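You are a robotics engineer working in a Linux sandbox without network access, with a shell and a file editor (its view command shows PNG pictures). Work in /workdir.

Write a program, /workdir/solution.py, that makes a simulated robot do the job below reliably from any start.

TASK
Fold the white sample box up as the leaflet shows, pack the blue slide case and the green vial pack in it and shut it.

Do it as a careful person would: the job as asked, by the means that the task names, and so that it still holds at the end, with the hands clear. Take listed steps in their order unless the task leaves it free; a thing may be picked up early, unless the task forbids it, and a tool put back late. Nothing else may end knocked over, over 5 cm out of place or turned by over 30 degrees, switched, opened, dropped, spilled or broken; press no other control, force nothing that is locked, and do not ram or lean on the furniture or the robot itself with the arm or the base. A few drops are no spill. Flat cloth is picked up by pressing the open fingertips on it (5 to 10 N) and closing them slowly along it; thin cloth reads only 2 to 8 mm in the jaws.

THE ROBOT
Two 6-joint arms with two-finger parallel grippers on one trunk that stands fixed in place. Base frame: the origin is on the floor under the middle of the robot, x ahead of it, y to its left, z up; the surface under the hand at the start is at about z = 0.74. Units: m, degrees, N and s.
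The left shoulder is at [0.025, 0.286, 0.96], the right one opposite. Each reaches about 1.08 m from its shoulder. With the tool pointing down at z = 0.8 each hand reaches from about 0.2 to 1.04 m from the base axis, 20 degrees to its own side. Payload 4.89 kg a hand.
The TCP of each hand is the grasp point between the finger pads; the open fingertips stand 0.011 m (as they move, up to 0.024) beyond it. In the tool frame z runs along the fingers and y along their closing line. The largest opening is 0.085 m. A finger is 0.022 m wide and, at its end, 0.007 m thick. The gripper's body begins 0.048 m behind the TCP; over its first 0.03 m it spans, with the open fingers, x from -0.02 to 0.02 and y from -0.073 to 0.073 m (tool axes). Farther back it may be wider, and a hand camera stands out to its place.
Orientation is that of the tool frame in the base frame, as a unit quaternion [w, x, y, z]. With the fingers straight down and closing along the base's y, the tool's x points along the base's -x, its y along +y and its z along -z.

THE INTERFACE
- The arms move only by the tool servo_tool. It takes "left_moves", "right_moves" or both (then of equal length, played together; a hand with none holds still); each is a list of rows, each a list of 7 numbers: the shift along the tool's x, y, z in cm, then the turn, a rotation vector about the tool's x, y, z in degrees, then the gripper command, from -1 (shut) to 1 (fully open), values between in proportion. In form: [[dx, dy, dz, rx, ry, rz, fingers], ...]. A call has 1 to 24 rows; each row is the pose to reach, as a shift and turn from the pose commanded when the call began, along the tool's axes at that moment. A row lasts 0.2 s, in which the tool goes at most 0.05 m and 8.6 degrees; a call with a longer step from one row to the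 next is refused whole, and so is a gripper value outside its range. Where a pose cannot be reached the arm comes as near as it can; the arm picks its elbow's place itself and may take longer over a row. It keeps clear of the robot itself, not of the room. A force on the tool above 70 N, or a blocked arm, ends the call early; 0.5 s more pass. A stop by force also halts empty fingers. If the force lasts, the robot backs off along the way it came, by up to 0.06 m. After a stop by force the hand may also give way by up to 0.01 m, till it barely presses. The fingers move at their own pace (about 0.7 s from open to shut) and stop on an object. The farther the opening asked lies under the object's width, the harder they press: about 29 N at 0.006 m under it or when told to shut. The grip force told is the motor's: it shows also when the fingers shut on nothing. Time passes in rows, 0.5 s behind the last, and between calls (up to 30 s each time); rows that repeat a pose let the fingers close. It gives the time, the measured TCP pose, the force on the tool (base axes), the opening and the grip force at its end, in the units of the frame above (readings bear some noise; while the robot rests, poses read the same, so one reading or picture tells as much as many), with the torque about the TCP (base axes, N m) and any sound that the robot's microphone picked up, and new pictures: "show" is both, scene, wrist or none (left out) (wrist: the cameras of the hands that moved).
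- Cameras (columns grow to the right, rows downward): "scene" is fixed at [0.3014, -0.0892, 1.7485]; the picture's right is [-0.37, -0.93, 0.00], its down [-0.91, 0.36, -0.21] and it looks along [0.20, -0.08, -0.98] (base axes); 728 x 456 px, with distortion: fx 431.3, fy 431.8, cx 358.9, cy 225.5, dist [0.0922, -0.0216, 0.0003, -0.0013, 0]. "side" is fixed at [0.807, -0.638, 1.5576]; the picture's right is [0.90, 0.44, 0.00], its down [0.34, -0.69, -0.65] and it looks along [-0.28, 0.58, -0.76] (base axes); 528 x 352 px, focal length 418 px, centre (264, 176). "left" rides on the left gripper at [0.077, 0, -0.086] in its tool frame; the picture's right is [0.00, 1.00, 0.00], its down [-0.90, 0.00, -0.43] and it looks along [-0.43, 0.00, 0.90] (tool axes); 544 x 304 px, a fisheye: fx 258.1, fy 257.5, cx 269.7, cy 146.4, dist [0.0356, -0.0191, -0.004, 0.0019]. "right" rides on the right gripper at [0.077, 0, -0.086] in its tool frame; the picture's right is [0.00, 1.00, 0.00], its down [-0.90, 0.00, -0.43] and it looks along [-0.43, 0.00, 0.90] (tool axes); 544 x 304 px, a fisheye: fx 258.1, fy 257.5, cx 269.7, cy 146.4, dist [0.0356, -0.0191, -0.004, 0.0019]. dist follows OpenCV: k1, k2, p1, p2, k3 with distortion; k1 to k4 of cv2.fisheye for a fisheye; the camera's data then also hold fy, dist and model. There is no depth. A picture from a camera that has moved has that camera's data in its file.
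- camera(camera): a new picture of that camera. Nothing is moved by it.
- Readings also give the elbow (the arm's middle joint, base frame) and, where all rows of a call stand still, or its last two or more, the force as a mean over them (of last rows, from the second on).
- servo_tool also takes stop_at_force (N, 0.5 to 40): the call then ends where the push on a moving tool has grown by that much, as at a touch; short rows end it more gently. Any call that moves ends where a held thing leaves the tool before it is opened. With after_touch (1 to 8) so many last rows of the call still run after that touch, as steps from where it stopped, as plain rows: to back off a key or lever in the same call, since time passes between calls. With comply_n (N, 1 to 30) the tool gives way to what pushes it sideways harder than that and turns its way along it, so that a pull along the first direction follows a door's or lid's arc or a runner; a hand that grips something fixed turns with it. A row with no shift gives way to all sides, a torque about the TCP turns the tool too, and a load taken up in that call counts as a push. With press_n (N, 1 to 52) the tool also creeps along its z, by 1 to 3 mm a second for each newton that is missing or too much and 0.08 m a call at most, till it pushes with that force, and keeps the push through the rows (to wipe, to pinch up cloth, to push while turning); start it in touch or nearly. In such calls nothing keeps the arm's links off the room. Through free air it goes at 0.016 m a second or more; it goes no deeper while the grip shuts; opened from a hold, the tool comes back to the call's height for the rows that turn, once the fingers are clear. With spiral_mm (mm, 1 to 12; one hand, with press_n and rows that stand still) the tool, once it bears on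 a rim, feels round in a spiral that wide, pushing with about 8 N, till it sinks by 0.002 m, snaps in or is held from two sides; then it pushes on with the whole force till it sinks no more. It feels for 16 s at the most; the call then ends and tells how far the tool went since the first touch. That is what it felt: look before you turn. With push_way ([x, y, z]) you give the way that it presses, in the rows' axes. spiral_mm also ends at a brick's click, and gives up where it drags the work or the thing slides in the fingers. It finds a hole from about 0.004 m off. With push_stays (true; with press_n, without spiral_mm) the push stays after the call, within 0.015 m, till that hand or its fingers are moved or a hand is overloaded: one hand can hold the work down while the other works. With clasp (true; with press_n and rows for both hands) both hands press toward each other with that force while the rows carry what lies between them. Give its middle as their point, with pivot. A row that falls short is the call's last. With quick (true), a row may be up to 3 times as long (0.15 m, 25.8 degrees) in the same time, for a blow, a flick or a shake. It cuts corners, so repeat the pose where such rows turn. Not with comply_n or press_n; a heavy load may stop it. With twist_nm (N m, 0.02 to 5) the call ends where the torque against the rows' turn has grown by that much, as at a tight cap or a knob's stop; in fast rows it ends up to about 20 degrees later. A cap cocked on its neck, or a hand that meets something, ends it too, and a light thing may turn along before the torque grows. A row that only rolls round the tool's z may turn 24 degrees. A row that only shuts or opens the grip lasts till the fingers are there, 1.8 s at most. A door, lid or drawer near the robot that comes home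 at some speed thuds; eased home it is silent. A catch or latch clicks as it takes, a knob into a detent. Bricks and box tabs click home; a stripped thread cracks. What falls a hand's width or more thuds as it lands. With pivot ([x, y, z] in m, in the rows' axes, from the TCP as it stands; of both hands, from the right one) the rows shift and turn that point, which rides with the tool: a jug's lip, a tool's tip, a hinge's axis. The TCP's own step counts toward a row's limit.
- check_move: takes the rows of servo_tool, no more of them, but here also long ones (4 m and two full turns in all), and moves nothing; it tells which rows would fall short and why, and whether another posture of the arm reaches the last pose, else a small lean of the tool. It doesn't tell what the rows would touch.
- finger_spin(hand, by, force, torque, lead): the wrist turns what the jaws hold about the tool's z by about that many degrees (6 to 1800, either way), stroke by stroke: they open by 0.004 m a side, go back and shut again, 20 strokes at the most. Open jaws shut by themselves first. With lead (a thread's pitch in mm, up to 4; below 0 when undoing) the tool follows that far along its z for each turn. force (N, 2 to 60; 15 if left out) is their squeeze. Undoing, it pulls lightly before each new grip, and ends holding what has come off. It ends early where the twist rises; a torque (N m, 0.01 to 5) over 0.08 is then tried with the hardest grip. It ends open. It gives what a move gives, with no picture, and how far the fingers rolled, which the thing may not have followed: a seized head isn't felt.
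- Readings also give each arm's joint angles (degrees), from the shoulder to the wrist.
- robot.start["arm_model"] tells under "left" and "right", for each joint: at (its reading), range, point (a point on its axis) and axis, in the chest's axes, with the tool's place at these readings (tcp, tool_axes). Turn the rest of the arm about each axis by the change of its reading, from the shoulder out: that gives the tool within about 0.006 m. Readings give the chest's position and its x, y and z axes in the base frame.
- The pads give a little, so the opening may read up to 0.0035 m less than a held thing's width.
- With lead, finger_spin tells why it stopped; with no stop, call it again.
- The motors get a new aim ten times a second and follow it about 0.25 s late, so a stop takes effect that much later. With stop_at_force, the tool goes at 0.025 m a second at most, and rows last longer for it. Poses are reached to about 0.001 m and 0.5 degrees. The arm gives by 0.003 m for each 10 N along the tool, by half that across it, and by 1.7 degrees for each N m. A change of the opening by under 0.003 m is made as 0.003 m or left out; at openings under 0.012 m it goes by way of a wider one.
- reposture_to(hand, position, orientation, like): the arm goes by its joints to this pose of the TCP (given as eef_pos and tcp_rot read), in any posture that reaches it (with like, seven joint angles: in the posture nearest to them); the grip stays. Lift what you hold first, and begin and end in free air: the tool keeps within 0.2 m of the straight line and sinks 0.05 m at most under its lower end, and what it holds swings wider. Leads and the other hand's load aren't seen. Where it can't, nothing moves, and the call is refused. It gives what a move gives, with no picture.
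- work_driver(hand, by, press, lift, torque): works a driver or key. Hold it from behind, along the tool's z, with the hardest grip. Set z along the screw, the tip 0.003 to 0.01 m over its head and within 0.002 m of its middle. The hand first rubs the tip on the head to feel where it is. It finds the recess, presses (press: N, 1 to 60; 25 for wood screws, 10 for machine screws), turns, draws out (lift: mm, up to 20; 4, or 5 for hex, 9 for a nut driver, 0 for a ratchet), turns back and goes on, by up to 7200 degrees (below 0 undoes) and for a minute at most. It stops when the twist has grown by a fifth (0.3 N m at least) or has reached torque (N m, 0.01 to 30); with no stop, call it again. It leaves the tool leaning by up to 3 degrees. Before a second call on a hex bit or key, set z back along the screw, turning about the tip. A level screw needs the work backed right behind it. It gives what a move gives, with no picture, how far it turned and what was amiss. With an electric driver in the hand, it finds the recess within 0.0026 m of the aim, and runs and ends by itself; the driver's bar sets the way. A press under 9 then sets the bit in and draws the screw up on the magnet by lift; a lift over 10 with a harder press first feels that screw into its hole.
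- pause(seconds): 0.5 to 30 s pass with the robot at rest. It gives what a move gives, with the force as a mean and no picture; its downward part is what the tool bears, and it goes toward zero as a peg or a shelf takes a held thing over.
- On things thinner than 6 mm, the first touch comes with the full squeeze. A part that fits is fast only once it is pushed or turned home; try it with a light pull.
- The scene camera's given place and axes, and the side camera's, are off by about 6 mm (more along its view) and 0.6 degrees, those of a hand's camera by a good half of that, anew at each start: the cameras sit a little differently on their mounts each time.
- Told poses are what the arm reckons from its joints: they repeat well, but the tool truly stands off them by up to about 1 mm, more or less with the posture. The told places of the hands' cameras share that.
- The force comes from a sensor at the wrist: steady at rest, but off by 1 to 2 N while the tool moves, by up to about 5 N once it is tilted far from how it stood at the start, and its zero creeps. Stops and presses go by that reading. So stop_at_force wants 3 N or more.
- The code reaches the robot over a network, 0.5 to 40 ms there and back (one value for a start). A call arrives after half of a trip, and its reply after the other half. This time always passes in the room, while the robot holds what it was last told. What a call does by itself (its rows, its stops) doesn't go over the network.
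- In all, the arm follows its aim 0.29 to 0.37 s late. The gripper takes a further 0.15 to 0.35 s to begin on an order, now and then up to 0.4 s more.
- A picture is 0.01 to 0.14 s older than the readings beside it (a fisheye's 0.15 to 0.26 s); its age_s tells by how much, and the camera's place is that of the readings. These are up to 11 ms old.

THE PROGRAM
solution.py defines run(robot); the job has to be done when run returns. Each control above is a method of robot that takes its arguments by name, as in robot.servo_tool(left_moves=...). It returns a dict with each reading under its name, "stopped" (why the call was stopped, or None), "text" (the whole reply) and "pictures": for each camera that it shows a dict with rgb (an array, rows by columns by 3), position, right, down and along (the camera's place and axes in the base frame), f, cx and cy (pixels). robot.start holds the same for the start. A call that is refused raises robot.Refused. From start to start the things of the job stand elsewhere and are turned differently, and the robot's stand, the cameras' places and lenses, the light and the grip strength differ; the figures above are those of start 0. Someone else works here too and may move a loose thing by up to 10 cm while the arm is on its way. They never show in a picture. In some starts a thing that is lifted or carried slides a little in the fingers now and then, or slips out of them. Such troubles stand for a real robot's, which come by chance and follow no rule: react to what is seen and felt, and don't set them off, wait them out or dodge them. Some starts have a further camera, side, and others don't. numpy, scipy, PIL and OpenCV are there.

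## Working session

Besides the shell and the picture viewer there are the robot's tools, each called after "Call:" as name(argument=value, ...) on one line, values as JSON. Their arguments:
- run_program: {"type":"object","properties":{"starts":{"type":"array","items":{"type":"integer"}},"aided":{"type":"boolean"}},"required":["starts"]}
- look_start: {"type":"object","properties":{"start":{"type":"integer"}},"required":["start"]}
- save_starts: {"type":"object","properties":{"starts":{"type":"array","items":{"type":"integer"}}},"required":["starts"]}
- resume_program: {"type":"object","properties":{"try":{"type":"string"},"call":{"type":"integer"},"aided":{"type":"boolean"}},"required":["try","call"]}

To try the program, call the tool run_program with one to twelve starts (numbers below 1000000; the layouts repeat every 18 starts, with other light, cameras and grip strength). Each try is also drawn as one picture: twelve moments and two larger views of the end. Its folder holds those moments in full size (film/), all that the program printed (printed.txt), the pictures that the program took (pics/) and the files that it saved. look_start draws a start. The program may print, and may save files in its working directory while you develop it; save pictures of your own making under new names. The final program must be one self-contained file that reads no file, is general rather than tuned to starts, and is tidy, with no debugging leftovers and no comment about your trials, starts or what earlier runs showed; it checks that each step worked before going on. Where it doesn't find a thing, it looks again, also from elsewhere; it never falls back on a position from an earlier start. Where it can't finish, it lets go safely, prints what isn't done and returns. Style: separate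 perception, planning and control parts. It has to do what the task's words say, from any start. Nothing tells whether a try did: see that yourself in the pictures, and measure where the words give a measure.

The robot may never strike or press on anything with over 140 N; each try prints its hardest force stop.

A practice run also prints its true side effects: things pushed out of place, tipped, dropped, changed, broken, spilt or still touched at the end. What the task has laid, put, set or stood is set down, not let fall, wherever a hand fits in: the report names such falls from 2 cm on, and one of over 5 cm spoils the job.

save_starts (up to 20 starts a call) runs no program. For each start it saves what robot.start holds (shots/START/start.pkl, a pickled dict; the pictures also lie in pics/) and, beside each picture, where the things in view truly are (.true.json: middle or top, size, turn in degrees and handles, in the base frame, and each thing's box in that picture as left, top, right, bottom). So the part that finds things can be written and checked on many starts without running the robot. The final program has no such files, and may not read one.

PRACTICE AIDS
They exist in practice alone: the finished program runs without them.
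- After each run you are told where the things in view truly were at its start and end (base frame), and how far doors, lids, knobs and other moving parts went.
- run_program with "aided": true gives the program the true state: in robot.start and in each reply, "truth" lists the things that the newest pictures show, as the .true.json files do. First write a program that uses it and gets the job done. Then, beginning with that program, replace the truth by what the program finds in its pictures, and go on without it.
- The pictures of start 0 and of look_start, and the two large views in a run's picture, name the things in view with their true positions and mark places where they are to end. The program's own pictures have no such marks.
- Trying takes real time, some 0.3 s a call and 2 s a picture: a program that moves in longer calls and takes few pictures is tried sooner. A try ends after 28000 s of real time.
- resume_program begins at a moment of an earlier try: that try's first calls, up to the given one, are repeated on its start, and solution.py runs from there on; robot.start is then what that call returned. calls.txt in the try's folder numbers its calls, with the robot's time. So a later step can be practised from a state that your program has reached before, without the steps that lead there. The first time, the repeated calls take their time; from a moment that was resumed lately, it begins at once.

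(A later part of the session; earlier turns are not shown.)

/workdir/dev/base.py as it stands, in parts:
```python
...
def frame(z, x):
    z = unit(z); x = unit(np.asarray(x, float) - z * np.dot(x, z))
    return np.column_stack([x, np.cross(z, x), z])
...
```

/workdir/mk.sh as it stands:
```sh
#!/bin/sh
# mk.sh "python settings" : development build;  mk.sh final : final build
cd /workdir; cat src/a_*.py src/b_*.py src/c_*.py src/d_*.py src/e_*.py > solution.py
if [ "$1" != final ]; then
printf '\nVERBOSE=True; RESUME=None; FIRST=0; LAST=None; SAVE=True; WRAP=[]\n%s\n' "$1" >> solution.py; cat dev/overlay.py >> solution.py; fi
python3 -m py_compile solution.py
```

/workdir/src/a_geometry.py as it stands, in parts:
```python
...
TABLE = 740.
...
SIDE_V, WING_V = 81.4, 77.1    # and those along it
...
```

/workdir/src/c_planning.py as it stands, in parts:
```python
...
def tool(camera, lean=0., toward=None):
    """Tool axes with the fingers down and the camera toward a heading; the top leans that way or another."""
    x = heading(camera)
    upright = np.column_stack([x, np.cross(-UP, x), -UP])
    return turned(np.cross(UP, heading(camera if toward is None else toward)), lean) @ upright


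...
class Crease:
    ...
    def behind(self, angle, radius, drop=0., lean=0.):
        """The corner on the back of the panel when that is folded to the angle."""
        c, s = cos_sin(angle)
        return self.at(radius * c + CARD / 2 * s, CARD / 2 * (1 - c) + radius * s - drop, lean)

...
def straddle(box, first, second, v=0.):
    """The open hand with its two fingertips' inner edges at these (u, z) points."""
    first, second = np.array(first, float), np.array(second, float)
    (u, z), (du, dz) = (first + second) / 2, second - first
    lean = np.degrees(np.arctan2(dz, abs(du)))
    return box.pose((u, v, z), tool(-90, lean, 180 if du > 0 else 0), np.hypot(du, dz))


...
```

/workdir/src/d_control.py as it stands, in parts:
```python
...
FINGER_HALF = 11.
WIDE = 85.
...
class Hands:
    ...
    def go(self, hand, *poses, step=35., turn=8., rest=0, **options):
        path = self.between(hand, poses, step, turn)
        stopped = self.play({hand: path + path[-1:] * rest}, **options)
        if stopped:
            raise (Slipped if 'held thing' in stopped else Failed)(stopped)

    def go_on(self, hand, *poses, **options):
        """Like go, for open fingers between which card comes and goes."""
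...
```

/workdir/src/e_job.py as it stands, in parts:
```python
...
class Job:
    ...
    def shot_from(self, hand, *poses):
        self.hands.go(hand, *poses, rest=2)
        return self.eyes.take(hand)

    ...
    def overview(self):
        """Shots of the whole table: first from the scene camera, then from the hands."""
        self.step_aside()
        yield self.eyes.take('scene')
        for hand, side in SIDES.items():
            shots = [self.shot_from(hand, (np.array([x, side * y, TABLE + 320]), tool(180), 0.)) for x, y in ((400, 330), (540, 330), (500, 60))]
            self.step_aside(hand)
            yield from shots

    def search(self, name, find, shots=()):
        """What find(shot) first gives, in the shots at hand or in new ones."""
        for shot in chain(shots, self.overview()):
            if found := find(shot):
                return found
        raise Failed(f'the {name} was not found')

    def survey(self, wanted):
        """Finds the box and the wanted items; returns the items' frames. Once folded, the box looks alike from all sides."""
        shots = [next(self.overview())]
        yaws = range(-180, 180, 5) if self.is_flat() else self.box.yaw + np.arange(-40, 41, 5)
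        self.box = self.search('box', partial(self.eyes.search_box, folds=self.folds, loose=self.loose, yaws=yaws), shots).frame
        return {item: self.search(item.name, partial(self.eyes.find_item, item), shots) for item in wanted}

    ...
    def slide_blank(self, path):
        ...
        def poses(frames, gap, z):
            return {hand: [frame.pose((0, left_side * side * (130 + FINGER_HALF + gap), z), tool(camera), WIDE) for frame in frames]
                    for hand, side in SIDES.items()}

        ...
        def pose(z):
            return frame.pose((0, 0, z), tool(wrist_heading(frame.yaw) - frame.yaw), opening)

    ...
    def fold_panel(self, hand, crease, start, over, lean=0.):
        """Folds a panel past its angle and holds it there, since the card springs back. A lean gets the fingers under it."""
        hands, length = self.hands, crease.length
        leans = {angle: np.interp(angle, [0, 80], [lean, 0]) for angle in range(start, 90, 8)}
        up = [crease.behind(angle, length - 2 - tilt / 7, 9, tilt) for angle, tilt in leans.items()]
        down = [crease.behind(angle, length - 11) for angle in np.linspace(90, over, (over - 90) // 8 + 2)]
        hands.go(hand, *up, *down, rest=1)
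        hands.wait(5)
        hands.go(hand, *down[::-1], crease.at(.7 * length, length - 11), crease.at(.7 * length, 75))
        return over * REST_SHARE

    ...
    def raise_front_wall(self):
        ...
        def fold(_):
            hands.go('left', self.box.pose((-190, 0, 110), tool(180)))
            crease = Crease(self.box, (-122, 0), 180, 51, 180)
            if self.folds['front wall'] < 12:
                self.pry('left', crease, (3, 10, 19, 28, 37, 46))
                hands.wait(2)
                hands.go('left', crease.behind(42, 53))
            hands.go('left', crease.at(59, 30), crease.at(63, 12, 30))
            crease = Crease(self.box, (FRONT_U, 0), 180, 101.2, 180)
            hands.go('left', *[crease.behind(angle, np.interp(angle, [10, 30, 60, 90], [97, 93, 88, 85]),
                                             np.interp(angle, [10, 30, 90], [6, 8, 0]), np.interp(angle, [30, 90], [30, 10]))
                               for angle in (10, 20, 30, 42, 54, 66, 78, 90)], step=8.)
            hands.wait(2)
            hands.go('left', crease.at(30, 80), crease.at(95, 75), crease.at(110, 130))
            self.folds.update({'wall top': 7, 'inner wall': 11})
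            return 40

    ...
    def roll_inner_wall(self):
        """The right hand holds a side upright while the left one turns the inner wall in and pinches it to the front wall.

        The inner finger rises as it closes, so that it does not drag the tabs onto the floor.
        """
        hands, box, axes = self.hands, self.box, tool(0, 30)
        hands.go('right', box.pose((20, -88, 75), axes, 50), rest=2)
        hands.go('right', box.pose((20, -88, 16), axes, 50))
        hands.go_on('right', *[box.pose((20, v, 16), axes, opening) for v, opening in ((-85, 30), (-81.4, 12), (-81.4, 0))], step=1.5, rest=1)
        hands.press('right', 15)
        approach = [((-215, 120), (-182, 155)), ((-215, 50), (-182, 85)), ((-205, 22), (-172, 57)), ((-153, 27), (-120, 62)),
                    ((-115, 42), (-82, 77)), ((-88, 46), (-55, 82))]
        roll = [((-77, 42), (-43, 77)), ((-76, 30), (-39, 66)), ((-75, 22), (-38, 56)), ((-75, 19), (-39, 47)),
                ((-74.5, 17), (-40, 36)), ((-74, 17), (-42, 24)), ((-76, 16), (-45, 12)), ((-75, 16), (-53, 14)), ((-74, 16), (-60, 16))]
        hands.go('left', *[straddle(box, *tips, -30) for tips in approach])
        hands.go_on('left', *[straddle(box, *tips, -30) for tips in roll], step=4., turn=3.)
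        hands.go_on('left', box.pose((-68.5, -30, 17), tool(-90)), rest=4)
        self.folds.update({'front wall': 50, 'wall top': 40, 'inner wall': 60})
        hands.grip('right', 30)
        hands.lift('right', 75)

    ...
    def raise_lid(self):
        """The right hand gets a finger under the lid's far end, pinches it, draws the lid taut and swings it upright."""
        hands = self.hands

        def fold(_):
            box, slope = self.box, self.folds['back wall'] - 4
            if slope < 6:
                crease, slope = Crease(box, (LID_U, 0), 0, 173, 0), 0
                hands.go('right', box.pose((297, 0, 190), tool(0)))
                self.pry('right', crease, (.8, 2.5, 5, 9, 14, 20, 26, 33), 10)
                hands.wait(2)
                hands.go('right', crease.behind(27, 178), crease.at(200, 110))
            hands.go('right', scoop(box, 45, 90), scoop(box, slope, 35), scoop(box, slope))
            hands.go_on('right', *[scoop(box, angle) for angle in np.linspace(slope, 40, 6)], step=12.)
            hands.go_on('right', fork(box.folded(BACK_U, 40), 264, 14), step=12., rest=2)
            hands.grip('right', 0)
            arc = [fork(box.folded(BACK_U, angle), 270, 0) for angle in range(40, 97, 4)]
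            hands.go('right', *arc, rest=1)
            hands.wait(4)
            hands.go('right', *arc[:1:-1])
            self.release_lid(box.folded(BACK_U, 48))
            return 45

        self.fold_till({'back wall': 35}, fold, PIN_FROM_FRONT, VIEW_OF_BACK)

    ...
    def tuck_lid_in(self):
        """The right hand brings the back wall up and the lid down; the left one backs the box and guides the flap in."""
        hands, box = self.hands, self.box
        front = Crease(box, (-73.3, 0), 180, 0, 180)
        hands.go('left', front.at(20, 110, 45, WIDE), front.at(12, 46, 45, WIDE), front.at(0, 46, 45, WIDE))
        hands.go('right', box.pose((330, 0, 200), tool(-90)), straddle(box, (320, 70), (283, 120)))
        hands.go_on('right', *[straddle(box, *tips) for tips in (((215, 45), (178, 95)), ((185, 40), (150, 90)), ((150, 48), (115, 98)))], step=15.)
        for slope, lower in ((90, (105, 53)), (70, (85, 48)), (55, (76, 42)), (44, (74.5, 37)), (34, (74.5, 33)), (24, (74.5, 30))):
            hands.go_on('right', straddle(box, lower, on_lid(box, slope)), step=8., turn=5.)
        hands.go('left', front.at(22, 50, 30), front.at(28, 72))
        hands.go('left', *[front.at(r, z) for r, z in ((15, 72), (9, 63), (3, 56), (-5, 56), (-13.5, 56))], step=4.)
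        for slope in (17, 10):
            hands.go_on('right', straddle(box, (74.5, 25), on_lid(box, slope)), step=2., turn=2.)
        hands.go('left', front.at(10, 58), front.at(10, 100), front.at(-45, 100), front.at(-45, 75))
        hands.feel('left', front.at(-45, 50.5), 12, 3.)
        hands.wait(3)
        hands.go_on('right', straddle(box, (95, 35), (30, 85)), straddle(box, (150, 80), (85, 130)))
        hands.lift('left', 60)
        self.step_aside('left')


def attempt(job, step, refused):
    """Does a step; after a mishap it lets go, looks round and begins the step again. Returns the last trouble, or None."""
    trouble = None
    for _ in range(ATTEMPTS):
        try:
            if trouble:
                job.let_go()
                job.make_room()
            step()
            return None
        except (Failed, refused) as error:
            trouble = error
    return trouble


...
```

```bash
cd /workdir; cat -n src/b_perception.py
```

```text
     1	
     2	# ----------------------------------------------------------------------------- perception
     3	
     4	TONES = {'card': (3.5, 0., -2.9), 'blue': (0., -3., 3.), 'green': (-3., 6., -3.)}
     5	
     6	
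     7	def pixels_of(picture, rays):
     8	    """Pixel coordinates of rays that are given in the camera's own axes."""
     9	    x, y, z = np.moveaxis(rays, -1, 0)
    10	    dist = picture.get('dist')
    11	    if picture.get('model') == 'fisheye':
    12	        radius = np.maximum(np.hypot(x, y), 1e-9)
    13	        angle = np.minimum(np.arctan2(radius, z), 1.4)
    14	        scale = angle * np.polyval([*dist[::-1], 1], angle ** 2) / radius
    15	        a, b = x * scale, y * scale
    16	    else:
    17	        a, b = np.clip([x / np.maximum(z, 1e-9), y / np.maximum(z, 1e-9)], -1.2, 1.2)
    18	        if dist is not None:
    19	            k1, k2, p1, p2, k3 = dist
    20	            r2 = a * a + b * b
    21	            scale = np.polyval([k3, k2, k1, 1], r2)
    22	            a, b = (a * scale + 2 * p1 * a * b + p2 * (r2 + 2 * a * a),
    23	                    b * scale + 2 * p2 * a * b + p1 * (r2 + 2 * b * b))
    24	    columns = picture['cx'] + picture['f'] * a
    25	    rows = picture['cy'] + picture.get('fy', picture['f']) * b
    26	    return columns.astype(np.float32), rows.astype(np.float32)
    27	
    28	
    29	class View:
    30	    """A picture redrawn as a map of a level plane; columns run along x, rows along y.
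    31	
    32	    A mount is a camera's error: a shift and a rotation vector, both in its own axes.
    33	    """
    34	
    35	    def __init__(self, name, picture, mount, middle, half, cell):
    36	        self.name, self.cell, self.level = name, cell, middle[2]
    37	        axes = np.column_stack([picture['right'], picture['down'], picture['along']])
    38	        self.eye = np.asarray(picture['position']) * 1000 + axes @ mount[:3]
    39	        self.axes = axes @ turned(mount[3:], 1)
    40	        self.corner = np.asarray(middle[:2], float) - half
    41	        steps = np.arange(0, 2 * half, cell)
    42	        self.x, self.y = np.meshgrid(self.corner[0] + steps, self.corner[1] + steps)
    43	        rays = (np.dstack([self.x, self.y, np.full_like(self.x, self.level)]) - self.eye) @ self.axes
    44	        self.rgb = cv2.remap(picture['rgb'].astype(np.float32), *pixels_of(picture, rays), cv2.INTER_LINEAR)
    45	        gripper_level = .35 * np.median(picture['rgb'].max(-1))
    46	        self.seen = cv2.erode((self.rgb.max(-1) > gripper_level).astype(np.uint8), np.ones((3, 3))) > 0
    47	        self.glare = self.rgb.min(-1) > 242
    48	
    49	    def tone(self, colour):
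    50	        """How much each cell looks like card, or like the blue or the green item."""
    51	        usual = np.median(self.rgb[self.seen], 0) if self.seen.any() else 1.
    52	        return cv2.GaussianBlur((self.rgb / usual - 1) @ np.float32(TONES[colour]), (3, 3), .6)
    53	
    54	    def project(self, points, mount=np.zeros(6)):
    55	        """Where points in space appear on the map."""
    56	        rays = ((points - self.eye) @ self.axes - mount[:3]) @ turned(mount[3:], 1) @ self.axes.T
    57	        return self.eye[:2] + rays[..., :2] * (self.level - self.eye[2]) / rays[..., 2:]
    58	
    59	    def sample(self, image, places):
    60	        cells = ((places - self.corner) / self.cell).astype(np.float32).reshape(len(places), -1, 2)
    61	        return cv2.remap(image.astype(np.float32), cells, None, cv2.INTER_LINEAR).reshape(places.shape[:-1])
    62	
    63	    def silhouette(self, solids, frame, mount=np.zeros(6)):
    64	        mask = np.zeros(self.x.shape, np.uint8)
    65	        for corners in solids.values():
    66	            cells = (self.project(frame.world(corners.reshape(-1, 3)), mount) - self.corner) / self.cell
    67	            cv2.fillConvexPoly(mask, cv2.convexHull(np.round(cells * 16).astype(np.int32)), 1, shift=4)
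    68	        return mask
    69	
    70	    def outline(self, solids, frame, mount):
    71	        """Points of the solids' edges that lie on their silhouette.
    72	
    73	        Returns them as mixes of the solids' corners, their places on the map and their outward normals.
    74	        """
    75	        flat = self.project(frame.world(corners_of(solids)), mount)
    76	        pick = np.eye(len(flat))
    77	        mixes, normals, first = [], [], 0
    78	        for corners in solids.values():
    79	            rings = first + np.arange(corners.size // 3).reshape(2, -1)
    80	            first += rings.size
    81	            for ring, other in (rings, rings[::-1]):
    82	                for start, end, opposite in zip(np.roll(ring, 1), ring, other):
    83	                    along = flat[end] - flat[start]
    84	                    normal = np.array([along[1], -along[0]]) / max(np.linalg.norm(along), 1e-9)
    85	                    normal *= np.sign(normal @ (flat[end] - flat[ring].mean(0)))
    86	                    count = int(min(np.linalg.norm(along), 300) / 6)
    87	                    if normal @ (flat[end] - flat[opposite]) >= 0:
    88	                        mixes += [pick[start] + (pick[end] - pick[start]) * (k + .5) / count for k in range(count)]
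    89	                        normals += [normal] * count
    90	        mixes, normals = np.array(mixes), np.array(normals)
    91	        places = self.project(frame.world(mixes @ corners_of(solids)), mount)
    92	        outside = places[:, None] + normals[:, None] * (self.cell * 2 + np.array([0., 2., 4.]))[:, None]
    93	        free = self.sample(self.silhouette(solids, frame, mount), outside).max(1) < .1
    94	        return mixes[free], places[free], normals[free]
    95	
    96	    def edges(self, image, places, normals, reach):
    97	        """For each place, the distance along its normal to the best step down in the image, and its height."""
    98	        span = 3
    99	        offsets = np.arange(-reach - span * self.cell, reach + (span + .5) * self.cell, self.cell)
   100	        lines = places[:, None] + normals[:, None] * offsets[:, None]
   101	        kernel = np.array([[.5, .8, 1, 0, -1, -.8, -.5]]) / 2.3
   102	        steps = cv2.filter2D(self.sample(image, lines), -1, kernel)[:, span:-span]
   103	        steps *= cv2.erode(self.sample(self.seen, lines), np.ones((1, 2 * span + 1)))[:, span:-span] > .99
   104	        best = np.argmax(steps[:, 1:-1], 1) + 1
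   105	        before, peak, after = (steps[np.arange(len(best)), best + k] for k in (-1, 0, 1))
   106	        shift = np.clip((after - before) / np.maximum(2 * (2 * peak - before - after), 1e-6), -1, 1)
   107	        return offsets[span + best] + shift * self.cell, peak * (peak >= np.maximum(before, after))
   108	
   109	
   110	@dataclass
   111	class Fit:
   112	    """A model laid on pictures; share is the part of its visible outline that met an edge."""
   113	    frame: Frame
   114	    folds: dict
   115	    mounts: dict
   116	    share: float = 0.
   117	
   118	
   119	def fit_outline(views, model, colour, frame, reaches, folds=None, loose=(), calibrate=False):
   120	    """Lays the outline of model(folds) on the edges in the views.
   121	
   122	    The frame is adjusted, the loose creases' angles too and, to calibrate, the cameras' mounts.
   123	    """
   124	    names, folds = sorted({view.name for view in views}), folds or {}
   125	    images = [view.tone(colour) for view in views]
   126	    spread = np.array([4.] * len(loose) + [4, 4, 4, .4, .4, .4] * len(names) * calibrate)
   127	
   128	    def unpack(values):
   129	        bends, errors = np.split(values[3:], [len(loose)])
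   130	        mounts = errors.reshape(-1, 6) if calibrate else np.zeros((len(names), 6))
   131	        bent = {panel: folds.get(panel, 0) + bend for panel, bend in zip(loose, np.clip(bends, -12, 12))}
   132	        return Fit(Frame(*values[:3], frame.z), {**folds, **bent}, dict(zip(names, mounts)))
   133	
   134	    def misses(values):
   135	        fit = unpack(values)
   136	        corners = fit.frame.world(corners_of(model(fit.folds)))
   137	        gaps = [np.sum((view.project(mixes @ corners, fit.mounts[view.name]) - edges) * normals, 1) / view.cell
   138	                for view, mixes, edges, normals in matches]
   139	        return np.concatenate([*gaps, values[3:] / spread])
   140	
   141	    values = np.concatenate([[frame.x, frame.y, frame.yaw], spread * 0])
   142	    for reach in reaches:
   143	        fit, matches, visible = unpack(values), [], 0
   144	        for view, image in zip(views, images):
   145	            mixes, places, normals = view.outline(model(fit.folds), fit.frame, fit.mounts[view.name])
   146	            if len(mixes):
   147	                offsets, heights = view.edges(image, places, normals, max(reach, 2 * view.cell))
   148	                good = heights > .15
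   149	                visible += np.sum(good | (view.sample(view.seen & ~view.glare, places + normals * 4) > .99))
   150	                matches.append((view, mixes[good], (places + normals * offsets[:, None])[good], normals[good]))
   151	        count = sum(len(match[1]) for match in matches)
   152	        if count < 12:
   153	            return fit
   154	        scale = max(reach / 4 / views[0].cell, .7)
   155	        values = least_squares(misses, values, loss='cauchy', f_scale=scale, x_scale='jac', max_nfev=25).x
   156	    fit = unpack(values)
   157	    fit.share = np.sum(np.abs(misses(values)[:count]) < 2) / max(visible, 20)
   158	    return fit
   159	
   160	
   161	def read_folds(view, frame, folds, loose):
   162	    """The folds, with the loose creases at the angles whose silhouettes agree best with the view."""
   163	    card = (2 * card_map(view) - 1) * view.seen * view.cell ** 2
   164	
   165	    def agreement(trial):
   166	        change = sum(abs(trial[panel] - folds[panel]) for panel in loose)
   167	        return np.sum(view.silhouette(box_solids(trial), frame) * card) - 5 * change
   168	
   169	    best = folds
   170	    for panel in [*loose] * 2:
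   171	        best = max(({**best, panel: angle} for angle in (folds[panel], *range(0, 95, 6))), key=agreement)
   172	    return best
   173	
   174	
   175	def search_outline(view, solids, image, yaws, z=TABLE):
   176	    """The frame in which the solids' silhouette best covers what is high in the image, and a score up to 1."""
   177	    best, near = (-1., None), (view.x.mean(), view.y.mean())
   178	    ring = np.ones((2 * int(12 / view.cell) + 1,) * 2)
   179	    for yaw in yaws:
   180	        mask = view.silhouette(solids, Frame(near[0], near[1], yaw, z))
   181	        rim = cv2.dilate(mask, ring) - mask
   182	        column, row, width, height = cv2.boundingRect(rim)
   183	        template = (mask / mask.sum() - rim / rim.sum())[row:row + height, column:column + width]
   184	        scores = cv2.matchTemplate(image.astype(np.float32), template.astype(np.float32), cv2.TM_CCORR)
   185	        _, score, _, (found_column, found_row) = cv2.minMaxLoc(scores)
   186	        if score > best[0]:
   187	            shift = np.array([found_column - column, found_row - row]) * view.cell
   188	            best = score, Frame(near[0] + shift[0], near[1] + shift[1], yaw, z)
   189	    return best[1], best[0]
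   190	
   191	
   192	def card_map(view):
   193	    """0 on the bare table, 1 on white card."""
   194	    middle = view.seen & (np.abs(view.x - 550) < 300) & (np.abs(view.y) < 480)
   195	    if not middle.any():
   196	        return np.zeros(view.x.shape)
   197	    tone = view.tone('card')
   198	    table, card = np.percentile(tone[middle], [35, 96])
   199	    return np.clip((tone - table) / max(card - table, .3) * 1.6 - .15, 0, 1) * view.seen
   200	
   201	
   202	def item_map(view, item):
   203	    """0 on the table and on card, 1 on the item with its label filled in."""
   204	    strong = np.clip(view.tone(item.colour) * 2.5 - .5, 0, 1) * view.seen
   205	    size = 2 * int(16 / view.cell) + 1
   206	    disc = cv2.getStructuringElement(cv2.MORPH_ELLIPSE, (size, size))
   207	    return cv2.morphologyEx(cv2.blur(strong, (3, 3)), cv2.MORPH_CLOSE, disc)
   208	
   209	
   210	def blank_area(view, blank):
   211	    return cv2.dilate(view.silhouette(box_solids({}), blank), np.ones((9, 9))) > 0
   212	
   213	
   214	def table_near_edge(view, blank):
   215	    """The x of the long edge that crosses the map between the robot and the blank."""
   216	    smooth = cv2.GaussianBlur(view.rgb, (0, 0), 1.)
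   217	    change = np.linalg.norm(np.roll(smooth, 2, 1) - np.roll(smooth, -2, 1), axis=2)
   218	    change[blank_area(view, blank) | (np.abs(view.y) > 450)] = np.nan
   219	    strength, x = np.nanpercentile(change, 35, axis=0), view.x[0]
   220	    middle = blank.world(BLANK_MIDDLE)[0]
   221	    plain = np.median(strength[np.abs(x - middle) < 100])
   222	    edges = x[(strength > 2.5 * plain) & (x < middle - 100) & (x > 150)]
   223	    return edges.max() if len(edges) else footprint(box_solids({}), blank)[:, 0].min()
   224	
   225	
   226	def leaflet_near_edge(view, blank):
   227	    """The smallest x of the large white board that stands behind the blank."""
   228	    white = (card_map(view) > .6) & ~blank_area(view, blank) & (view.x > blank.x) & (np.abs(view.y) < 480)
   229	    white = cv2.morphologyEx(white.astype(np.uint8), cv2.MORPH_CLOSE, np.ones((3, 3)))
   230	    _, _, blobs, _ = cv2.connectedComponentsWithStats(cv2.morphologyEx(white, cv2.MORPH_OPEN, np.ones((3, 3))))
   231	    boards = [view.x[0, left] for left, _, width, _, area in blobs[1:]
   232	              if area * view.cell ** 2 > 6000 and view.x[0, left + width - 1] > 750]
   233	    return min(boards, default=footprint(box_solids({}), blank)[:, 0].max() + 80)
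   234	
   235	
   236	class Eyes:
   237	    """Takes pictures and finds the things in them. A shot is a camera's name with one of its pictures."""
   238	
   239	    def __init__(self, robot):
   240	        self.robot = robot
   241	        self.mounts = {name: np.zeros(6) for name in ('scene', 'left', 'right')}
   242	
   243	    def take(self, camera):
   244	        return camera, self.robot.camera(camera=camera)['pictures'][camera]
   245	
   246	    def view(self, shot, middle=(550, 0, TABLE), half=720, cell=4):
   247	        return View(*shot, self.mounts[shot[0]], middle, half, cell)
   248	
   249	    def close_view(self, shot, middle, half):
   250	        return self.view(shot, middle, half, 2 if shot[0] == 'scene' else 1)
   251	
   252	    def free_depth(self, shot, blank):
   253	        """How far the free surface goes toward the robot and away from it."""
   254	        view = self.view(shot)
   255	        return table_near_edge(view, blank), leaflet_near_edge(view, blank)
   256	
   257	    def search_box(self, shot, folds, loose, yaws):
   258	        """The fit of the box wherever it is, or None."""
   259	        view = self.view(shot)
   260	        frame, score = search_outline(view, box_solids(folds), card_map(view), yaws)
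   261	        return self.find_box(shot, frame, folds, loose) if score > .4 else None
   262	
   263	    def find_box(self, shot, guess, folds, loose):
   264	        """The fit of the box, given about where it is and how it is folded, or None."""
   265	        middle = guess.world(BLANK_MIDDLE)
   266	        coarse, fine = self.view(shot, middle, 320, 2), self.close_view(shot, middle, 320)
   267	
   268	        def fit_from(start):
   269	            rough = read_folds(coarse, start, folds, loose)
   270	            return fit_outline([fine], box_solids, 'card', start, (16, 8, 3), rough, loose)
   271	
   272	        fit = fit_from(guess)
   273	        for u, v in ((0, -14), (0, 14), (-14, 0), (14, 0)):
   274	            if fit.share < .72 and (other := fit_from(guess.moved(u, v))).share > fit.share + .08:
   275	                fit = other
   276	        if fit.share > .55 and not fit.frame.is_near(guess, 6, 2):
   277	            fit = fit_from(fit.frame)
   278	        return fit if fit.share > .55 else None
   279	
   280	    def find_item(self, item, shot, near=None, held=False):
   281	        """The frame of an item that lies flat, anywhere or near a frame, or None. A held one may have sunk."""
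   282	        z = near.z if near else TABLE
   283	        top = z + item.height
   284	        view = self.view(shot, (near.x, near.y, top), 200, 2) if near else self.view(shot, (550, 0, top))
   285	        frame, score = search_outline(view, item.solids, item_map(view, item), range(0, 180, 10), z)
   286	        if score < .5:
   287	            return None
   288	
   289	        def model(slack):
   290	            return {name: corners - UP * slack['sunk'] for name, corners in item.solids.items()}
   291	
   292	        fine = self.close_view(shot, (frame.x, frame.y, top), 150)
   293	        fit = fit_outline([fine], model, item.colour, frame, (10, 5, 3), {'sunk': 0.}, ['sunk'] if held else [])
   294	        return fit.frame.moved(0, 0, rise=-fit.folds['sunk']) if fit.share > .45 else None
   295	
   296	    def find_in_tray(self, item, shot, box):
   297	        """The outline of the item, however it lies, if all of it is seen through the tray's opening; or None."""
   298	        view = self.view(shot, box.world((0, 0, RIM)), 130, 2)
   299	        mask = (item_map(view, item) > .5).astype(np.uint8)
   300	        for patch in cv2.findContours(mask, cv2.RETR_EXTERNAL, cv2.CHAIN_APPROX_SIMPLE)[0]:
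   301	            outline = view.corner + patch[:, 0] * view.cell
   302	            u, v, _ = box.local(np.insert(outline, 2, view.level, axis=1)).T
   303	            within_rim = -66 < u.min() and u.max() < BACK_U and np.abs(v).max() < SIDE_V
   304	            if within_rim and cv2.contourArea(patch) * view.cell ** 2 > 700:
   305	                return outline
   306	        return None
   307	
   308	    def lid_is_flush(self, shot, box):
   309	        """Whether a dark slit shows between the bright tops of lid and front wall; a lid that is ajar hides it."""
   310	        view = self.close_view(shot, box.world((0, 0, RIM)), 130)
   311	        places = box.world([[(u, v, RIM) for v in range(-60, 61, 4)] for u in range(-90, -38)])[..., :2]
   312	        brightness = np.percentile(view.sample(view.rgb.sum(2), places), 75, axis=1).astype(np.float32)[None]
   313	        beside = cv2.morphologyEx(brightness, cv2.MORPH_CLOSE, np.ones((1, 11)))
   314	        return np.any((brightness < .8 * beside) & (beside > .8 * brightness.max()))
   315	
   316	    def calibrate(self, shots, blank):
   317	        """Finds the flat blank and the cameras' mounting errors together; returns its frame or None."""
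   318	        views = [self.close_view(shot, blank.world(BLANK_MIDDLE), 320) for shot in shots]
   319	        fit = fit_outline(views, box_solids, 'card', blank, (30, 16, 8, 4, 3), calibrate=True)
   320	        if fit.share < .7:
   321	            return None
   322	        self.mounts = {name: mount + fit.mounts.get(name, 0) for name, mount in self.mounts.items()}
   323	        return fit.frame
```

```bash
cd /workdir; cat -n src/c_planning.py; cat dev/overlay.py
```

```text
     1	
     2	# ----------------------------------------------------------------------------- planning
     3	
     4	WORK_X, WORK_Y, WORK_YAW = 540., 10., -90.    # where both hands reach all round the blank
     5	GRIP_HEIGHT = 4.    # of the fingertips above a held item's underside
     6	LOW, OVER_WALL = 26., 64.    # of a carried item's underside above the table
     7	
     8	# How a hand holds the box down: the hand, its u, the way it leans, how far, and its force.
     9	PIN_FROM_BACK = ('right', 25, 0, 35, 38)
    10	PIN_FROM_FRONT = ('left', -15, 180, 35, 35)
    11	
    12	# From where a hand's camera looks at the box: the hand and its fingertips' u and z.
    13	VIEW_OF_FRONT = ('left', -70, 170)
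    14	VIEW_OF_TRAY = ('left', -10, 190)
    15	VIEW_OF_TOP = ('right', 70, 170)
    16	VIEW_OF_BACK = ('right', 150, 215)
    17	
    18	
    19	def tool(camera, lean=0., toward=None):
    20	    """Tool axes with the fingers down and the camera toward a heading; the top leans that way or another."""
    21	    x = heading(camera)
    22	    upright = np.column_stack([x, np.cross(-UP, x), -UP])
    23	    return turned(np.cross(UP, heading(camera if toward is None else toward)), lean) @ upright
    24	
    25	
    26	def viewpoint(box, u, z):
    27	    """The pose in which a hand's camera looks straight down on the box's middle line."""
    28	    return box.pose((u, 35, z), tool(-90, 20, 90))
    29	
    30	
    31	def wrist_heading(direction):
    32	    """Of a direction and its opposite, the one that puts the camera on the robot's side of the hand."""
    33	    return 180 + wrapped(direction - 180, 180)
    34	
    35	
    36	def nearer_hand(frame):
    37	    return 'left' if frame.y > 0 else 'right'
    38	
    39	
    40	def hull(points):
    41	    return cv2.convexHull(np.float32(points)[:, :2].copy())
    42	
    43	
    44	def clearance(item, frame, areas):
    45	    rim = [(u * item.length / 2, v * item.width / 2, 0) for u in np.linspace(-1, 1, 5) for v in (-1, 1)]
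    46	    return min(-cv2.pointPolygonTest(area, (x, y), True) for area in areas for x, y, _ in frame.world(rim))
    47	
    48	
    49	class Room:
    50	    """The free part of the table, between its near edge and the leaflet, and the place to fold the blank in it."""
    51	
    52	    def __init__(self, near, far, blank, items):
    53	        things = [footprint(box_solids({}), blank), *(footprint(item.solids, frame) for item, frame in items.items())]
    54	        self.near, self.far = min(near, np.vstack(things)[:, 0].min()), far
    55	        nearest, farthest = self.near + 165, far - 230
    56	        x = np.clip(WORK_X, nearest, farthest) if nearest < farthest else (nearest + farthest) / 2
    57	        self.place = Frame(x, WORK_Y, WORK_YAW)
    58	
    59	    def is_in_place(self, blank):
    60	        return abs(blank.x - self.place.x) < 18 and blank.is_near(self.place, 35, 5)
    61	
    62	    def path(self, blank):
    63	        """The frames that the blank goes through to its place, keeping off the leaflet."""
    64	        start, end = blank.world(BLANK_MIDDLE), self.place.world(BLANK_MIDDLE)
    65	        turn = wrapped(self.place.yaw - blank.yaw)
    66	        path = []
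    67	        for part in np.linspace(0, 1, 25):
    68	            x, y, _ = start + (end - start) * part
    69	            frame = Frame(x, y, blank.yaw + turn * part).moved(-BLANK_MIDDLE[0], 0)
    70	            frame.x -= max(0, footprint(box_solids({}), frame)[:, 0].max() - self.far + 30) * min(1, part * 12)
    71	            path.append(frame)
    72	        return path
    73	
    74	    @staticmethod
    75	    def needed_areas(path):
    76	        """Convex areas that the blank and the fingers sweep along a path, and that the hands need at its end."""
    77	        clamped = np.vstack([corners_of(box_solids({})), *prism(strip(-55, 165, 55, 165), 0)])
    78	        around = (strip(-225, 90, -140, 155), strip(-140, 155, 260, 155),
    79	                  strip(260, 155, 330, 60), strip(330, 45, 480, 45))
    80	        swept = [hull(frame.world(clamped)) for frame in path]
    81	        return swept + [hull(path[-1].world(prism(outline, 0)[0])) for outline in around]
    82	
    83	    def parking_place(self, item, items, areas):
    84	        """The nearest spot where the item is out of the way and can be picked up again."""
    85	        frame = items[item]
    86	        others = [hull(footprint(other.solids, at)) for other, at in items.items() if other != item]
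    87	        spots = [Frame(x, y, frame.yaw) for x in np.arange(max(self.near + 80, 360), self.far - 90, 15)
    88	                 for y in np.arange(200, 441, 15) * np.sign(frame.y)]
    89	        spots.sort(key=lambda spot: np.linalg.norm(spot.origin - frame.origin))
    90	
    91	        def margin(spot):
    92	            return min(clearance(item, spot, areas), clearance(item, spot, others or areas) - 10, 30)
    93	
    94	        return max(spots, key=margin)
    95	
    96	
    97	def clamp_stroke(path):
    98	    """How to slide the blank by its side edges.
    99	
   100	    Returns the left hand's side, the cameras' heading and the part of the path that is within the wrists' range.
   101	    """
   102	    def within_range(camera):
   103	        inside = [abs(wrapped(frame.yaw + camera - 180)) <= 120 for frame in path]
   104	        return path[:(inside + [False]).index(False)]
   105	
   106	    camera = max((-90, 90), key=lambda camera: len(within_range(camera)))
   107	    stroke = within_range(camera)
   108	    return (1 if cos_sin(stroke[len(stroke) // 2].yaw)[0] > 0 else -1), camera, stroke
   109	
   110	
   111	def way_into_box(box, start):
   112	    """Low points that lead from a place on the table round the raised lid to the side of the tray."""
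   113	    u, v, _ = box.local(start.origin)
   114	    if u < 0:
   115	        return [box.world(np.array([u, v, 0]) * min(1, 190 / np.hypot(u, v)))]
   116	    side = np.copysign(170, v)
   117	    return [box.world(point) for point in ((u, np.copysign(max(abs(v), 170), v), 0), (0, side, 0))]
   118	
   119	
   120	def packing_place(item, box, packed):
   121	    """A place on the tray's floor with room for the fingers, or else on top of what is in the way."""
   122	    others = [hull(outline) for outline in packed.values()]
   123	    for v in sorted(range(-36, 37, 2), key=lambda v: abs(v - item.packed_v)):
   124	        spot = box.moved(1.5, v, 0, CARD)
   125	        if not others or clearance(item, spot, others) > 11:
   126	            return spot
   127	    (other, outline), = packed.items()
   128	    middle = (outline.min(0) + outline.max(0)) / 2
   129	    return box.moved(1.5, np.clip(box.local([*middle, TABLE])[1], -30, 30), 0, CARD + other.height)
   130	
   131	
   132	class Crease:
   133	    """Poses of the shut fingers in the plane across a crease, given by their leading corner.
   134	
   135	    r runs outward from the crease and z up from the table. A lean tips the hand outward.
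   136	    """
   137	
   138	    def __init__(self, box, point, out, length, camera):
   139	        self.box, self.length, self.axes = box, length, tool(camera)
   140	        self.point, self.out = np.array([*point, 0.]), heading(out)
   141	
   142	    def at(self, r, z, lean=0., opening=0.):
   143	        tilt = turned(np.cross(UP, self.out), lean)
   144	        corner = self.point + self.out * r + UP * z
   145	        return self.box.pose(corner + FINGER_HALF * tilt @ self.out, tilt @ self.axes, opening)
   146	
   147	    def behind(self, angle, radius, drop=0., lean=0.):
   148	        """The corner on the back of the panel when that is folded to the angle."""
   149	        c, s = cos_sin(angle)
   150	        return self.at(radius * c + CARD / 2 * s, CARD / 2 * (1 - c) + radius * s - drop, lean)
   151	
   152	    def place_of(self, tip):
   153	        offset = self.box.local(tip) - self.point
   154	        return offset @ self.out - FINGER_HALF, offset[2]
   155	
   156	    def along(self, force, angle):
   157	        c, s = cos_sin(angle)
   158	        return force @ self.box.axes @ (self.out * c + UP * s)
   159	
   160	
   161	def ear_pose(box, end, side, angle, z=14., gap=0.):
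   162	    """The shut fingers behind an ear; end is -1 for the front and 1 for the back."""
   163	    c, s = cos_sin(angle)
   164	    along, normal = np.array([end * c, -side * s, 0]), np.array([end * s, side * c, 0])
   165	    thickness = FINGER_HALF * abs(c) + 16 * abs(s)
   166	    crease = np.array([end * 68.3, side * 82.5, z])
   167	    return box.pose(crease + along * 40 + normal * (CARD / 2 + thickness + gap), tool(-90))
   168	
   169	
   170	def straddle(box, first, second, v=0.):
   171	    """The open hand with its two fingertips' inner edges at these (u, z) points."""
   172	    first, second = np.array(first, float), np.array(second, float)
   173	    (u, z), (du, dz) = (first + second) / 2, second - first
   174	    lean = np.degrees(np.arctan2(dz, abs(du)))
   175	    return box.pose((u, v, z), tool(-90, lean, 180 if du > 0 else 0), np.hypot(du, dz))
   176	
   177	
   178	def scoop(box, slope, back=0.):
   179	    """The open hand with its lower finger as a ramp under the far end of the lid, which rises at that slope."""
   180	    u, z = 219 * cos_sin(slope) - 19 * cos_sin(37)
   181	    tip = np.array([BACK_U + u + back, max(z, 7.5)])
   182	    return straddle(box, tip, tip + 60 * cos_sin(127))
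   183	
   184	
   185	def fork(panel, u, opening):
   186	    """The hand in line with a raised panel, the fingertips on either side of it at that u."""
   187	    return panel.pose((u, 0, CARD / 2), tool(-90, 90, 0), opening)
   188	
   189	
   190	def on_lid(box, slope):
   191	    """(u, z) of a point on top of the lid when the back wall stands and the lid is open by that slope."""
   192	    lid = box.folded(BACK_U, 90).folded(LID_U, 90 - slope)
   193	    return box.local(lid.world((LID_U + 55, 0, 0)))[::2]


# ================= development overlay =================
import pickle, os
SHORT = {'left side': 'Ls', 'right side': 'Rs', 'left front ear': 'Lfe', 'right front ear': 'Rfe', 'left back ear': 'Lbe', 'right back ear': 'Rbe', 'front wall': 'fw', 'wall top': 'wt', 'inner wall': 'iw', 'back wall': 'bw', 'lid': 'lid', 'left lid wing': 'Lw', 'right lid wing': 'Rw', 'lid flap': 'flap'}
def truth(r):
    return {t['name'].replace('white sample box', '').strip() or 'box': t for t in r.get('truth', [])}
def true_frame(T):
    b = T['box']; c = np.array(b['centre']) * 1000
    ax = {'left side': (-0.0, 81.4), 'right side': (0, -81.4), 'back wall': (71.7, 0), 'front wall': (-71.7, 0)}
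    P = [(np.zeros(2), c[:2])] + [(np.array(v), np.array(T[k]['pivot'][:2]) * 1000) for k, v in ax.items() if k in T]
    if 'lid' in T and abs(T.get('back wall', {'now': 9})['now']) < 2 and abs(T['lid']['now']) < 2: P.append((np.array([186.2, 0]), np.array(T['lid']['centre'][:2]) * 1000))
    a = np.array([p[0] for p in P]); w = np.array([p[1] for p in P]); am, wm = a.mean(0), w.mean(0); a = a - am; w = w - wm
    yaw = np.degrees(np.arctan2(np.sum(a[:, 0] * w[:, 1] - a[:, 1] * w[:, 0]), np.sum(a * w))) if len(P) > 2 else b['yaw'] + 90
    o = wm - turned(UP, yaw)[:2, :2] @ am
    return Frame(o[0], o[1], yaw)
LOG = []; DEV = {'T': {}, 'n': 0, 'angles': {}, 'calls': 0}
def note(job, tag, hand=None):
    r = job.hands.reading; T = truth(r); s = f"{r['time']:.0f}s c{DEV['calls']} {tag}"
    if hand and job.box: s += f" tip {np.round(job.box.local(job.hands.tip(hand)), 1).tolist()} F {np.round(job.hands.force(hand) @ job.box.axes, 1).tolist()}"
    ch = {v: round(T[k]['now']) for k, v in SHORT.items() if k in T and abs(T[k]['now'] - DEV['angles'].get(v, 0)) > 1.5}
    DEV['angles'].update(ch); s += ' ' + ' '.join(f'{k}={v}' for k, v in ch.items())
    if 'box' in T and job.box:
        t = true_frame(T); s += f" box{np.round(job.box.local(t.origin))[:2].astype(int).tolist()},{wrapped(t.yaw - job.box.yaw):.0f}" + (f" tilt{T['box']['tilt']}" if T['box']['tilt'] else '')
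    print(s)
class Spy:
    def __init__(self, robot): self.r = robot; self.start = robot.start; self.Refused = robot.Refused
    def __getattr__(self, name):
        def call(**kw):
            DEV['calls'] += 1
            out = getattr(self.r, name)(**kw)
            if 'truth' in out: DEV['T'] = truth(out)
            if name == 'camera': LOG.append({'camera': kw['camera'], 'picture': out['pictures'][kw['camera']], 'truth': out.get('truth'), 'folds': dict(DEV['job'].folds), 'loose': DEV['job'].loose, 'box': vars(DEV['job'].box) if DEV['job'].box else None, 'call': DEV['calls'], 'step': DEV.get('step')})
            if name == 'servo_tool':
                F = max(np.linalg.norm(out[h + '_contact_force']) for h in SIDES)
                with open('trace.txt', 'a') as f:
                    job = DEV['job']; fr = job.box or Frame(0, 0, 0)
                    hs = [h for h in SIDES if h + '_moves' in kw]
                    f.write(f"c{DEV['calls']} {out['time']:.0f}s " + ' '.join(f"{h[0]} {np.round(fr.local(np.array(out[h + '_eef_pos']) * 1000 + Rotation.from_quat(np.roll(out[h + '_tcp_rot'], -1)).as_matrix()[:, 2] * finger_reach(job.hands.opening[h])), 1).tolist()} F{np.round(np.array(out[h + '_contact_force']) @ fr.axes, 1).tolist()} w{out[h + '_width'] * 1000:.0f}" for h in hs)
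                            + ' ' + ' '.join(f"{v}={DEV['T'][k]['now']:.0f}" for k, v in SHORT.items() if k in DEV['T'] and abs(DEV['T'][k]['now']) > 1.5) + (' STOP ' + out['stopped'][:60] if out['stopped'] else '') + (' HEARD' + out['text'].partition('heard')[2][:25].split('\n')[0] if 'heard' in out['text'] else '') + '\n')
            return out
        return call
def wrap(name):
    inner = getattr(Job, name)
    def outer(self, *a, **k):
        out = inner(self, *a, **k); note(self, name); return out
    setattr(Job, name, outer)
for _n in WRAP: wrap(_n)
def err(f):
    if 'box' not in DEV['T'] or len([k for k in ('left side', 'right side', 'back wall', 'front wall') if k in DEV['T']]) < 2: return ''
    t = true_frame(DEV['T']); return f"err {np.round(t.local(f.origin)[:2], 1).tolist()},{wrapped(f.yaw - t.yaw):.1f}"
def trace(s):
    with open('trace.txt', 'a') as f: f.write(s + '\n')
def _fb(self, shot, guess, folds, loose, inner=Eyes.find_box):
    f = inner(self, shot, guess, folds, loose); inv = {k.replace('lid wing', 'wing').replace('lid flap', 'flap'): k for k in SHORT}
    trace(f"  box {shot[0]} " + ('None' if f is None else f"share {f.share:.2f} {err(f.frame)} at {f.frame.x:.0f},{f.frame.y:.0f},{f.frame.yaw:.0f} " + ' '.join(f"{SHORT[inv[k]]} {f.folds[k]:.0f}/{DEV['T'].get(inv[k], {}).get('now', '')}" for k in loose)))
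    return f
Eyes.find_box = _fb
def _fi(self, item, shot, near=None, held=False, inner=Eyes.find_item):
    f = inner(self, item, shot, near, held); t = DEV['T'].get(item.name)
    trace(f"  {item.colour} {shot[0]} " + ('None' if f is None else f"at {f.x:.0f},{f.y:.0f},{f.z - TABLE:.0f},{f.yaw:.0f}") + (f" true {np.round(np.array(t['centre']) * 1000 - [0, 0, TABLE + 9]).tolist()} {t['yaw'] % 180} tilt {t.get('tilt')}" if t else ''))
    return f
Eyes.find_item = _fi
def _ft(self, item, shot, box, inner=Eyes.find_in_tray):
    o = inner(self, item, shot, box); q = None if o is None else box.local(np.insert(o, 2, 0, axis=1))[:, :2]
    trace(f'  tray {item.colour} ' + ('None' if o is None else f'{np.round(q.min(0))} {np.round(q.max(0))}')); return o
Eyes.find_in_tray = _ft
def _cal(self, shots, blank, inner=Eyes.calibrate):
    f = inner(self, shots, blank); trace(f"  calib {f and err(f)} " + str({k: np.round(v, 1).tolist() for k, v in self.mounts.items()})); return f
Eyes.calibrate = _cal
_init = Failed.__init__
def _loud(self, *a):
    _init(self, *a)
    if not isinstance(self, Slipped) or DEV.get('step') in (0, 8): note(DEV['job'], f'!! {str(a[0])[:110]}'); trace(f'  !! {a[0]}')
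Failed.__init__ = _loud
def run(robot):
    job = DEV['job'] = Job(Spy(robot)); steps = job.steps()
    if RESUME: RESUME(job)
    try:
        for index, (name, step) in list(enumerate(steps))[FIRST:LAST]:
            DEV['step'] = index; trace(f'== {index} {name}')
            trouble = attempt(job, step, robot.Refused)
            if trouble:
                note(job, f'FAILED in {name}: {str(trouble)[:200]}'); return
            if VERBOSE: note(job, f'== {index}')
        note(job, 'DONE')
    finally:
        if SAVE: pickle.dump({'log': LOG, 'mounts': job.eyes.mounts, 'room': job.room and vars(job.room) | {'place': vars(job.room.place)}}, open('log.pkl', 'wb'))
STATES = [{}, {}, both('side', 77), both('front ear', 90), {'front wall': 40, 'wall top': 7, 'inner wall': 11},
          {**both('side', 89.5), 'front wall': 90, 'wall top': 90, 'inner wall': 90}, both('back ear', 94), {'back wall': 43}, {**both('wing', 88), 'flap': 50}, {}]
def resume_from(folder):
    def hook(job):
        for s in STATES[:FIRST + 1]: job.folds.update(s)
        L = pickle.load(open(f'/workdir/runs/{folder}/log.pkl', 'rb')); job.eyes.mounts = L['mounts']
        job.room = Room.__new__(Room); vars(job.room).update(L.get('room') or {'near': 290, 'far': 798, 'place': {'x': 540, 'y': 10, 'yaw': -90}}); job.room.place = Frame(**job.room.place)
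        DEV['T'] = truth(job.hands.robot.r.start)
        if 'box' not in DEV['T']: job.eyes.take('scene')
        job.box = true_frame(DEV['T'])
        if FIRST > 4: job.hands.clicks = 2
        if FIRST == 9: job.packing = True
    return hook
if isinstance(RESUME, str): RESUME = resume_from(RESUME)
if 'EXP' in globals():
    Job.steps = lambda self: [('exp', lambda: EXP(self))] * 12
    LAST = FIRST + 1
```

```bash
cd /workdir; python3 - <<'EOF'
p='src/e_job.py'; s=open(p).read()
def rep(a,b):
    global s
    assert s.count(a)==1,(a,s.count(a)); s=s.replace(a,b)
rep("""            shots = [self.shot_from(hand, (np.array([x, side * y, TABLE + 320]), tool(180), 0.)) for x, y in ((400, 330), (540, 330), (500, 60))]
""","""            shots = [self.shot_from(hand, (np.array([x, side * y, TABLE + 320]), tool(180), 0.))
                     for x, y in ((400, 330), (540, 330), (500, 60))]
""")
rep('''        """Finds the box and the wanted items; returns the items' frames. Once folded, the box looks alike from all sides."""
''','''        """Finds the box and returns the wanted items' frames. A folded box looks alike from all sides."""
''')
rep("""        self.box = self.search('box', partial(self.eyes.search_box, folds=self.folds, loose=self.loose, yaws=yaws), shots).frame
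""","""        find_box = partial(self.eyes.search_box, folds=self.folds, loose=self.loose, yaws=yaws)
        self.box = self.search('box', find_box, shots).frame
""")
rep("""            return {hand: [frame.pose((0, left_side * side * (130 + FINGER_HALF + gap), z), tool(camera), WIDE) for frame in frames]
""","""            v = left_side * (130 + FINGER_HALF + gap)
            return {hand: [frame.pose((0, side * v, z), tool(camera), WIDE) for frame in frames]
""")
rep('''        """Folds a panel past its angle and holds it there, since the card springs back. A lean gets the fingers under it."""
''','''        """Folds a panel past its angle and holds it there, as card springs back. A lean gets the fingers under it."""
''')
rep("""            hands.go('left', *[crease.behind(angle, np.interp(angle, [10, 30, 60, 90], [97, 93, 88, 85]),
                                             np.interp(angle, [10, 30, 90], [6, 8, 0]), np.interp(angle, [30, 90], [30, 10]))
                               for angle in (10, 20, 30, 42, 54, 66, 78, 90)], step=8.)
""","""            arc = [crease.behind(angle, radius=np.interp(angle, [10, 30, 60, 90], [97, 93, 88, 85]),
                                 drop=np.interp(angle, [10, 30, 90], [6, 8, 0]),
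                                 lean=np.interp(angle, [30, 90], [30, 10]))
                   for angle in (10, 20, 30, 42, 54, 66, 78, 90)]
            hands.go('left', *arc, step=8.)
""")
rep('''        """The right hand holds a side upright while the left one turns the inner wall in and pinches it to the front wall.

        The inner finger''','''        """The right hand holds a side upright; the left one turns the inner wall in and pinches it to the front wall.

        The inner finger''')
rep("""        hands.go_on('right', *[box.pose((20, v, 16), axes, opening) for v, opening in ((-85, 30), (-81.4, 12), (-81.4, 0))], step=1.5, rest=1)
""","""        pinch = [box.pose((20, v, 16), axes, opening) for v, opening in ((-85, 30), (-SIDE_V, 12), (-SIDE_V, 0))]
        hands.go_on('right', *pinch, step=1.5, rest=1)
""")
rep("""        approach = [((-215, 120), (-182, 155)), ((-215, 50), (-182, 85)), ((-205, 22), (-172, 57)), ((-153, 27), (-120, 62)),
                    ((-115, 42), (-82, 77)), ((-88, 46), (-55, 82))]
        roll = [((-77, 42), (-43, 77)), ((-76, 30), (-39, 66)), ((-75, 22), (-38, 56)), ((-75, 19), (-39, 47)),
                ((-74.5, 17), (-40, 36)), ((-74, 17), (-42, 24)), ((-76, 16), (-45, 12)), ((-75, 16), (-53, 14)), ((-74, 16), (-60, 16))]
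""","""        approach = [((-215, 120), (-182, 155)), ((-215, 50), (-182, 85)), ((-205, 22), (-172, 57)),
                    ((-153, 27), (-120, 62)), ((-115, 42), (-82, 77)), ((-88, 46), (-55, 82))]
        roll = [((-77, 42), (-43, 77)), ((-76, 30), (-39, 66)), ((-75, 22), (-38, 56)),
                ((-75, 19), (-39, 47)), ((-74.5, 17), (-40, 36)), ((-74, 17), (-42, 24)),
                ((-76, 16), (-45, 12)), ((-75, 16), (-53, 14)), ((-74, 16), (-60, 16))]
""")
rep('''        """The right hand gets a finger under the lid's far end, pinches it, draws the lid taut and swings it upright."""
''','''        """The right hand gets a finger under the lid's end, pinches it, draws the lid taut and swings it upright."""
''')
rep('''        """The right hand brings the back wall up and the lid down; the left one backs the box and guides the flap in."""
''','''        """The right hand brings the back wall up and the lid down; the left one backs the box and guides the flap."""
''')
rep("""        hands.go_on('right', *[straddle(box, *tips) for tips in (((215, 45), (178, 95)), ((185, 40), (150, 90)), ((150, 48), (115, 98)))], step=15.)
        for slope, lower in ((90, (105, 53)), (70, (85, 48)), (55, (76, 42)), (44, (74.5, 37)), (34, (74.5, 33)), (24, (74.5, 30))):
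""","""        approach = [((215, 45), (178, 95)), ((185, 40), (150, 90)), ((150, 48), (115, 98))]
        hands.go_on('right', *[straddle(box, *tips) for tips in approach], step=15.)
        lower_tips = {90: (105, 53), 70: (85, 48), 55: (76, 42), 44: (74.5, 37), 34: (74.5, 33), 24: (74.5, 30)}
        for slope, lower in lower_tips.items():
""")
rep('''    """Does a step; after a mishap it lets go, looks round and begins the step again. Returns the last trouble, or None."""
''','''    """Does a step; after a mishap it lets go, looks round and begins again. Returns the last trouble, or None."""
''')
open(p,'w').write(s)
EOF
awk 'length>120 {print FILENAME": "FNR}' src/*.py; cp -r src bak/src_order78_b; ./mk.sh "ATTEMPTS=3"
```

```text
(no output)
```

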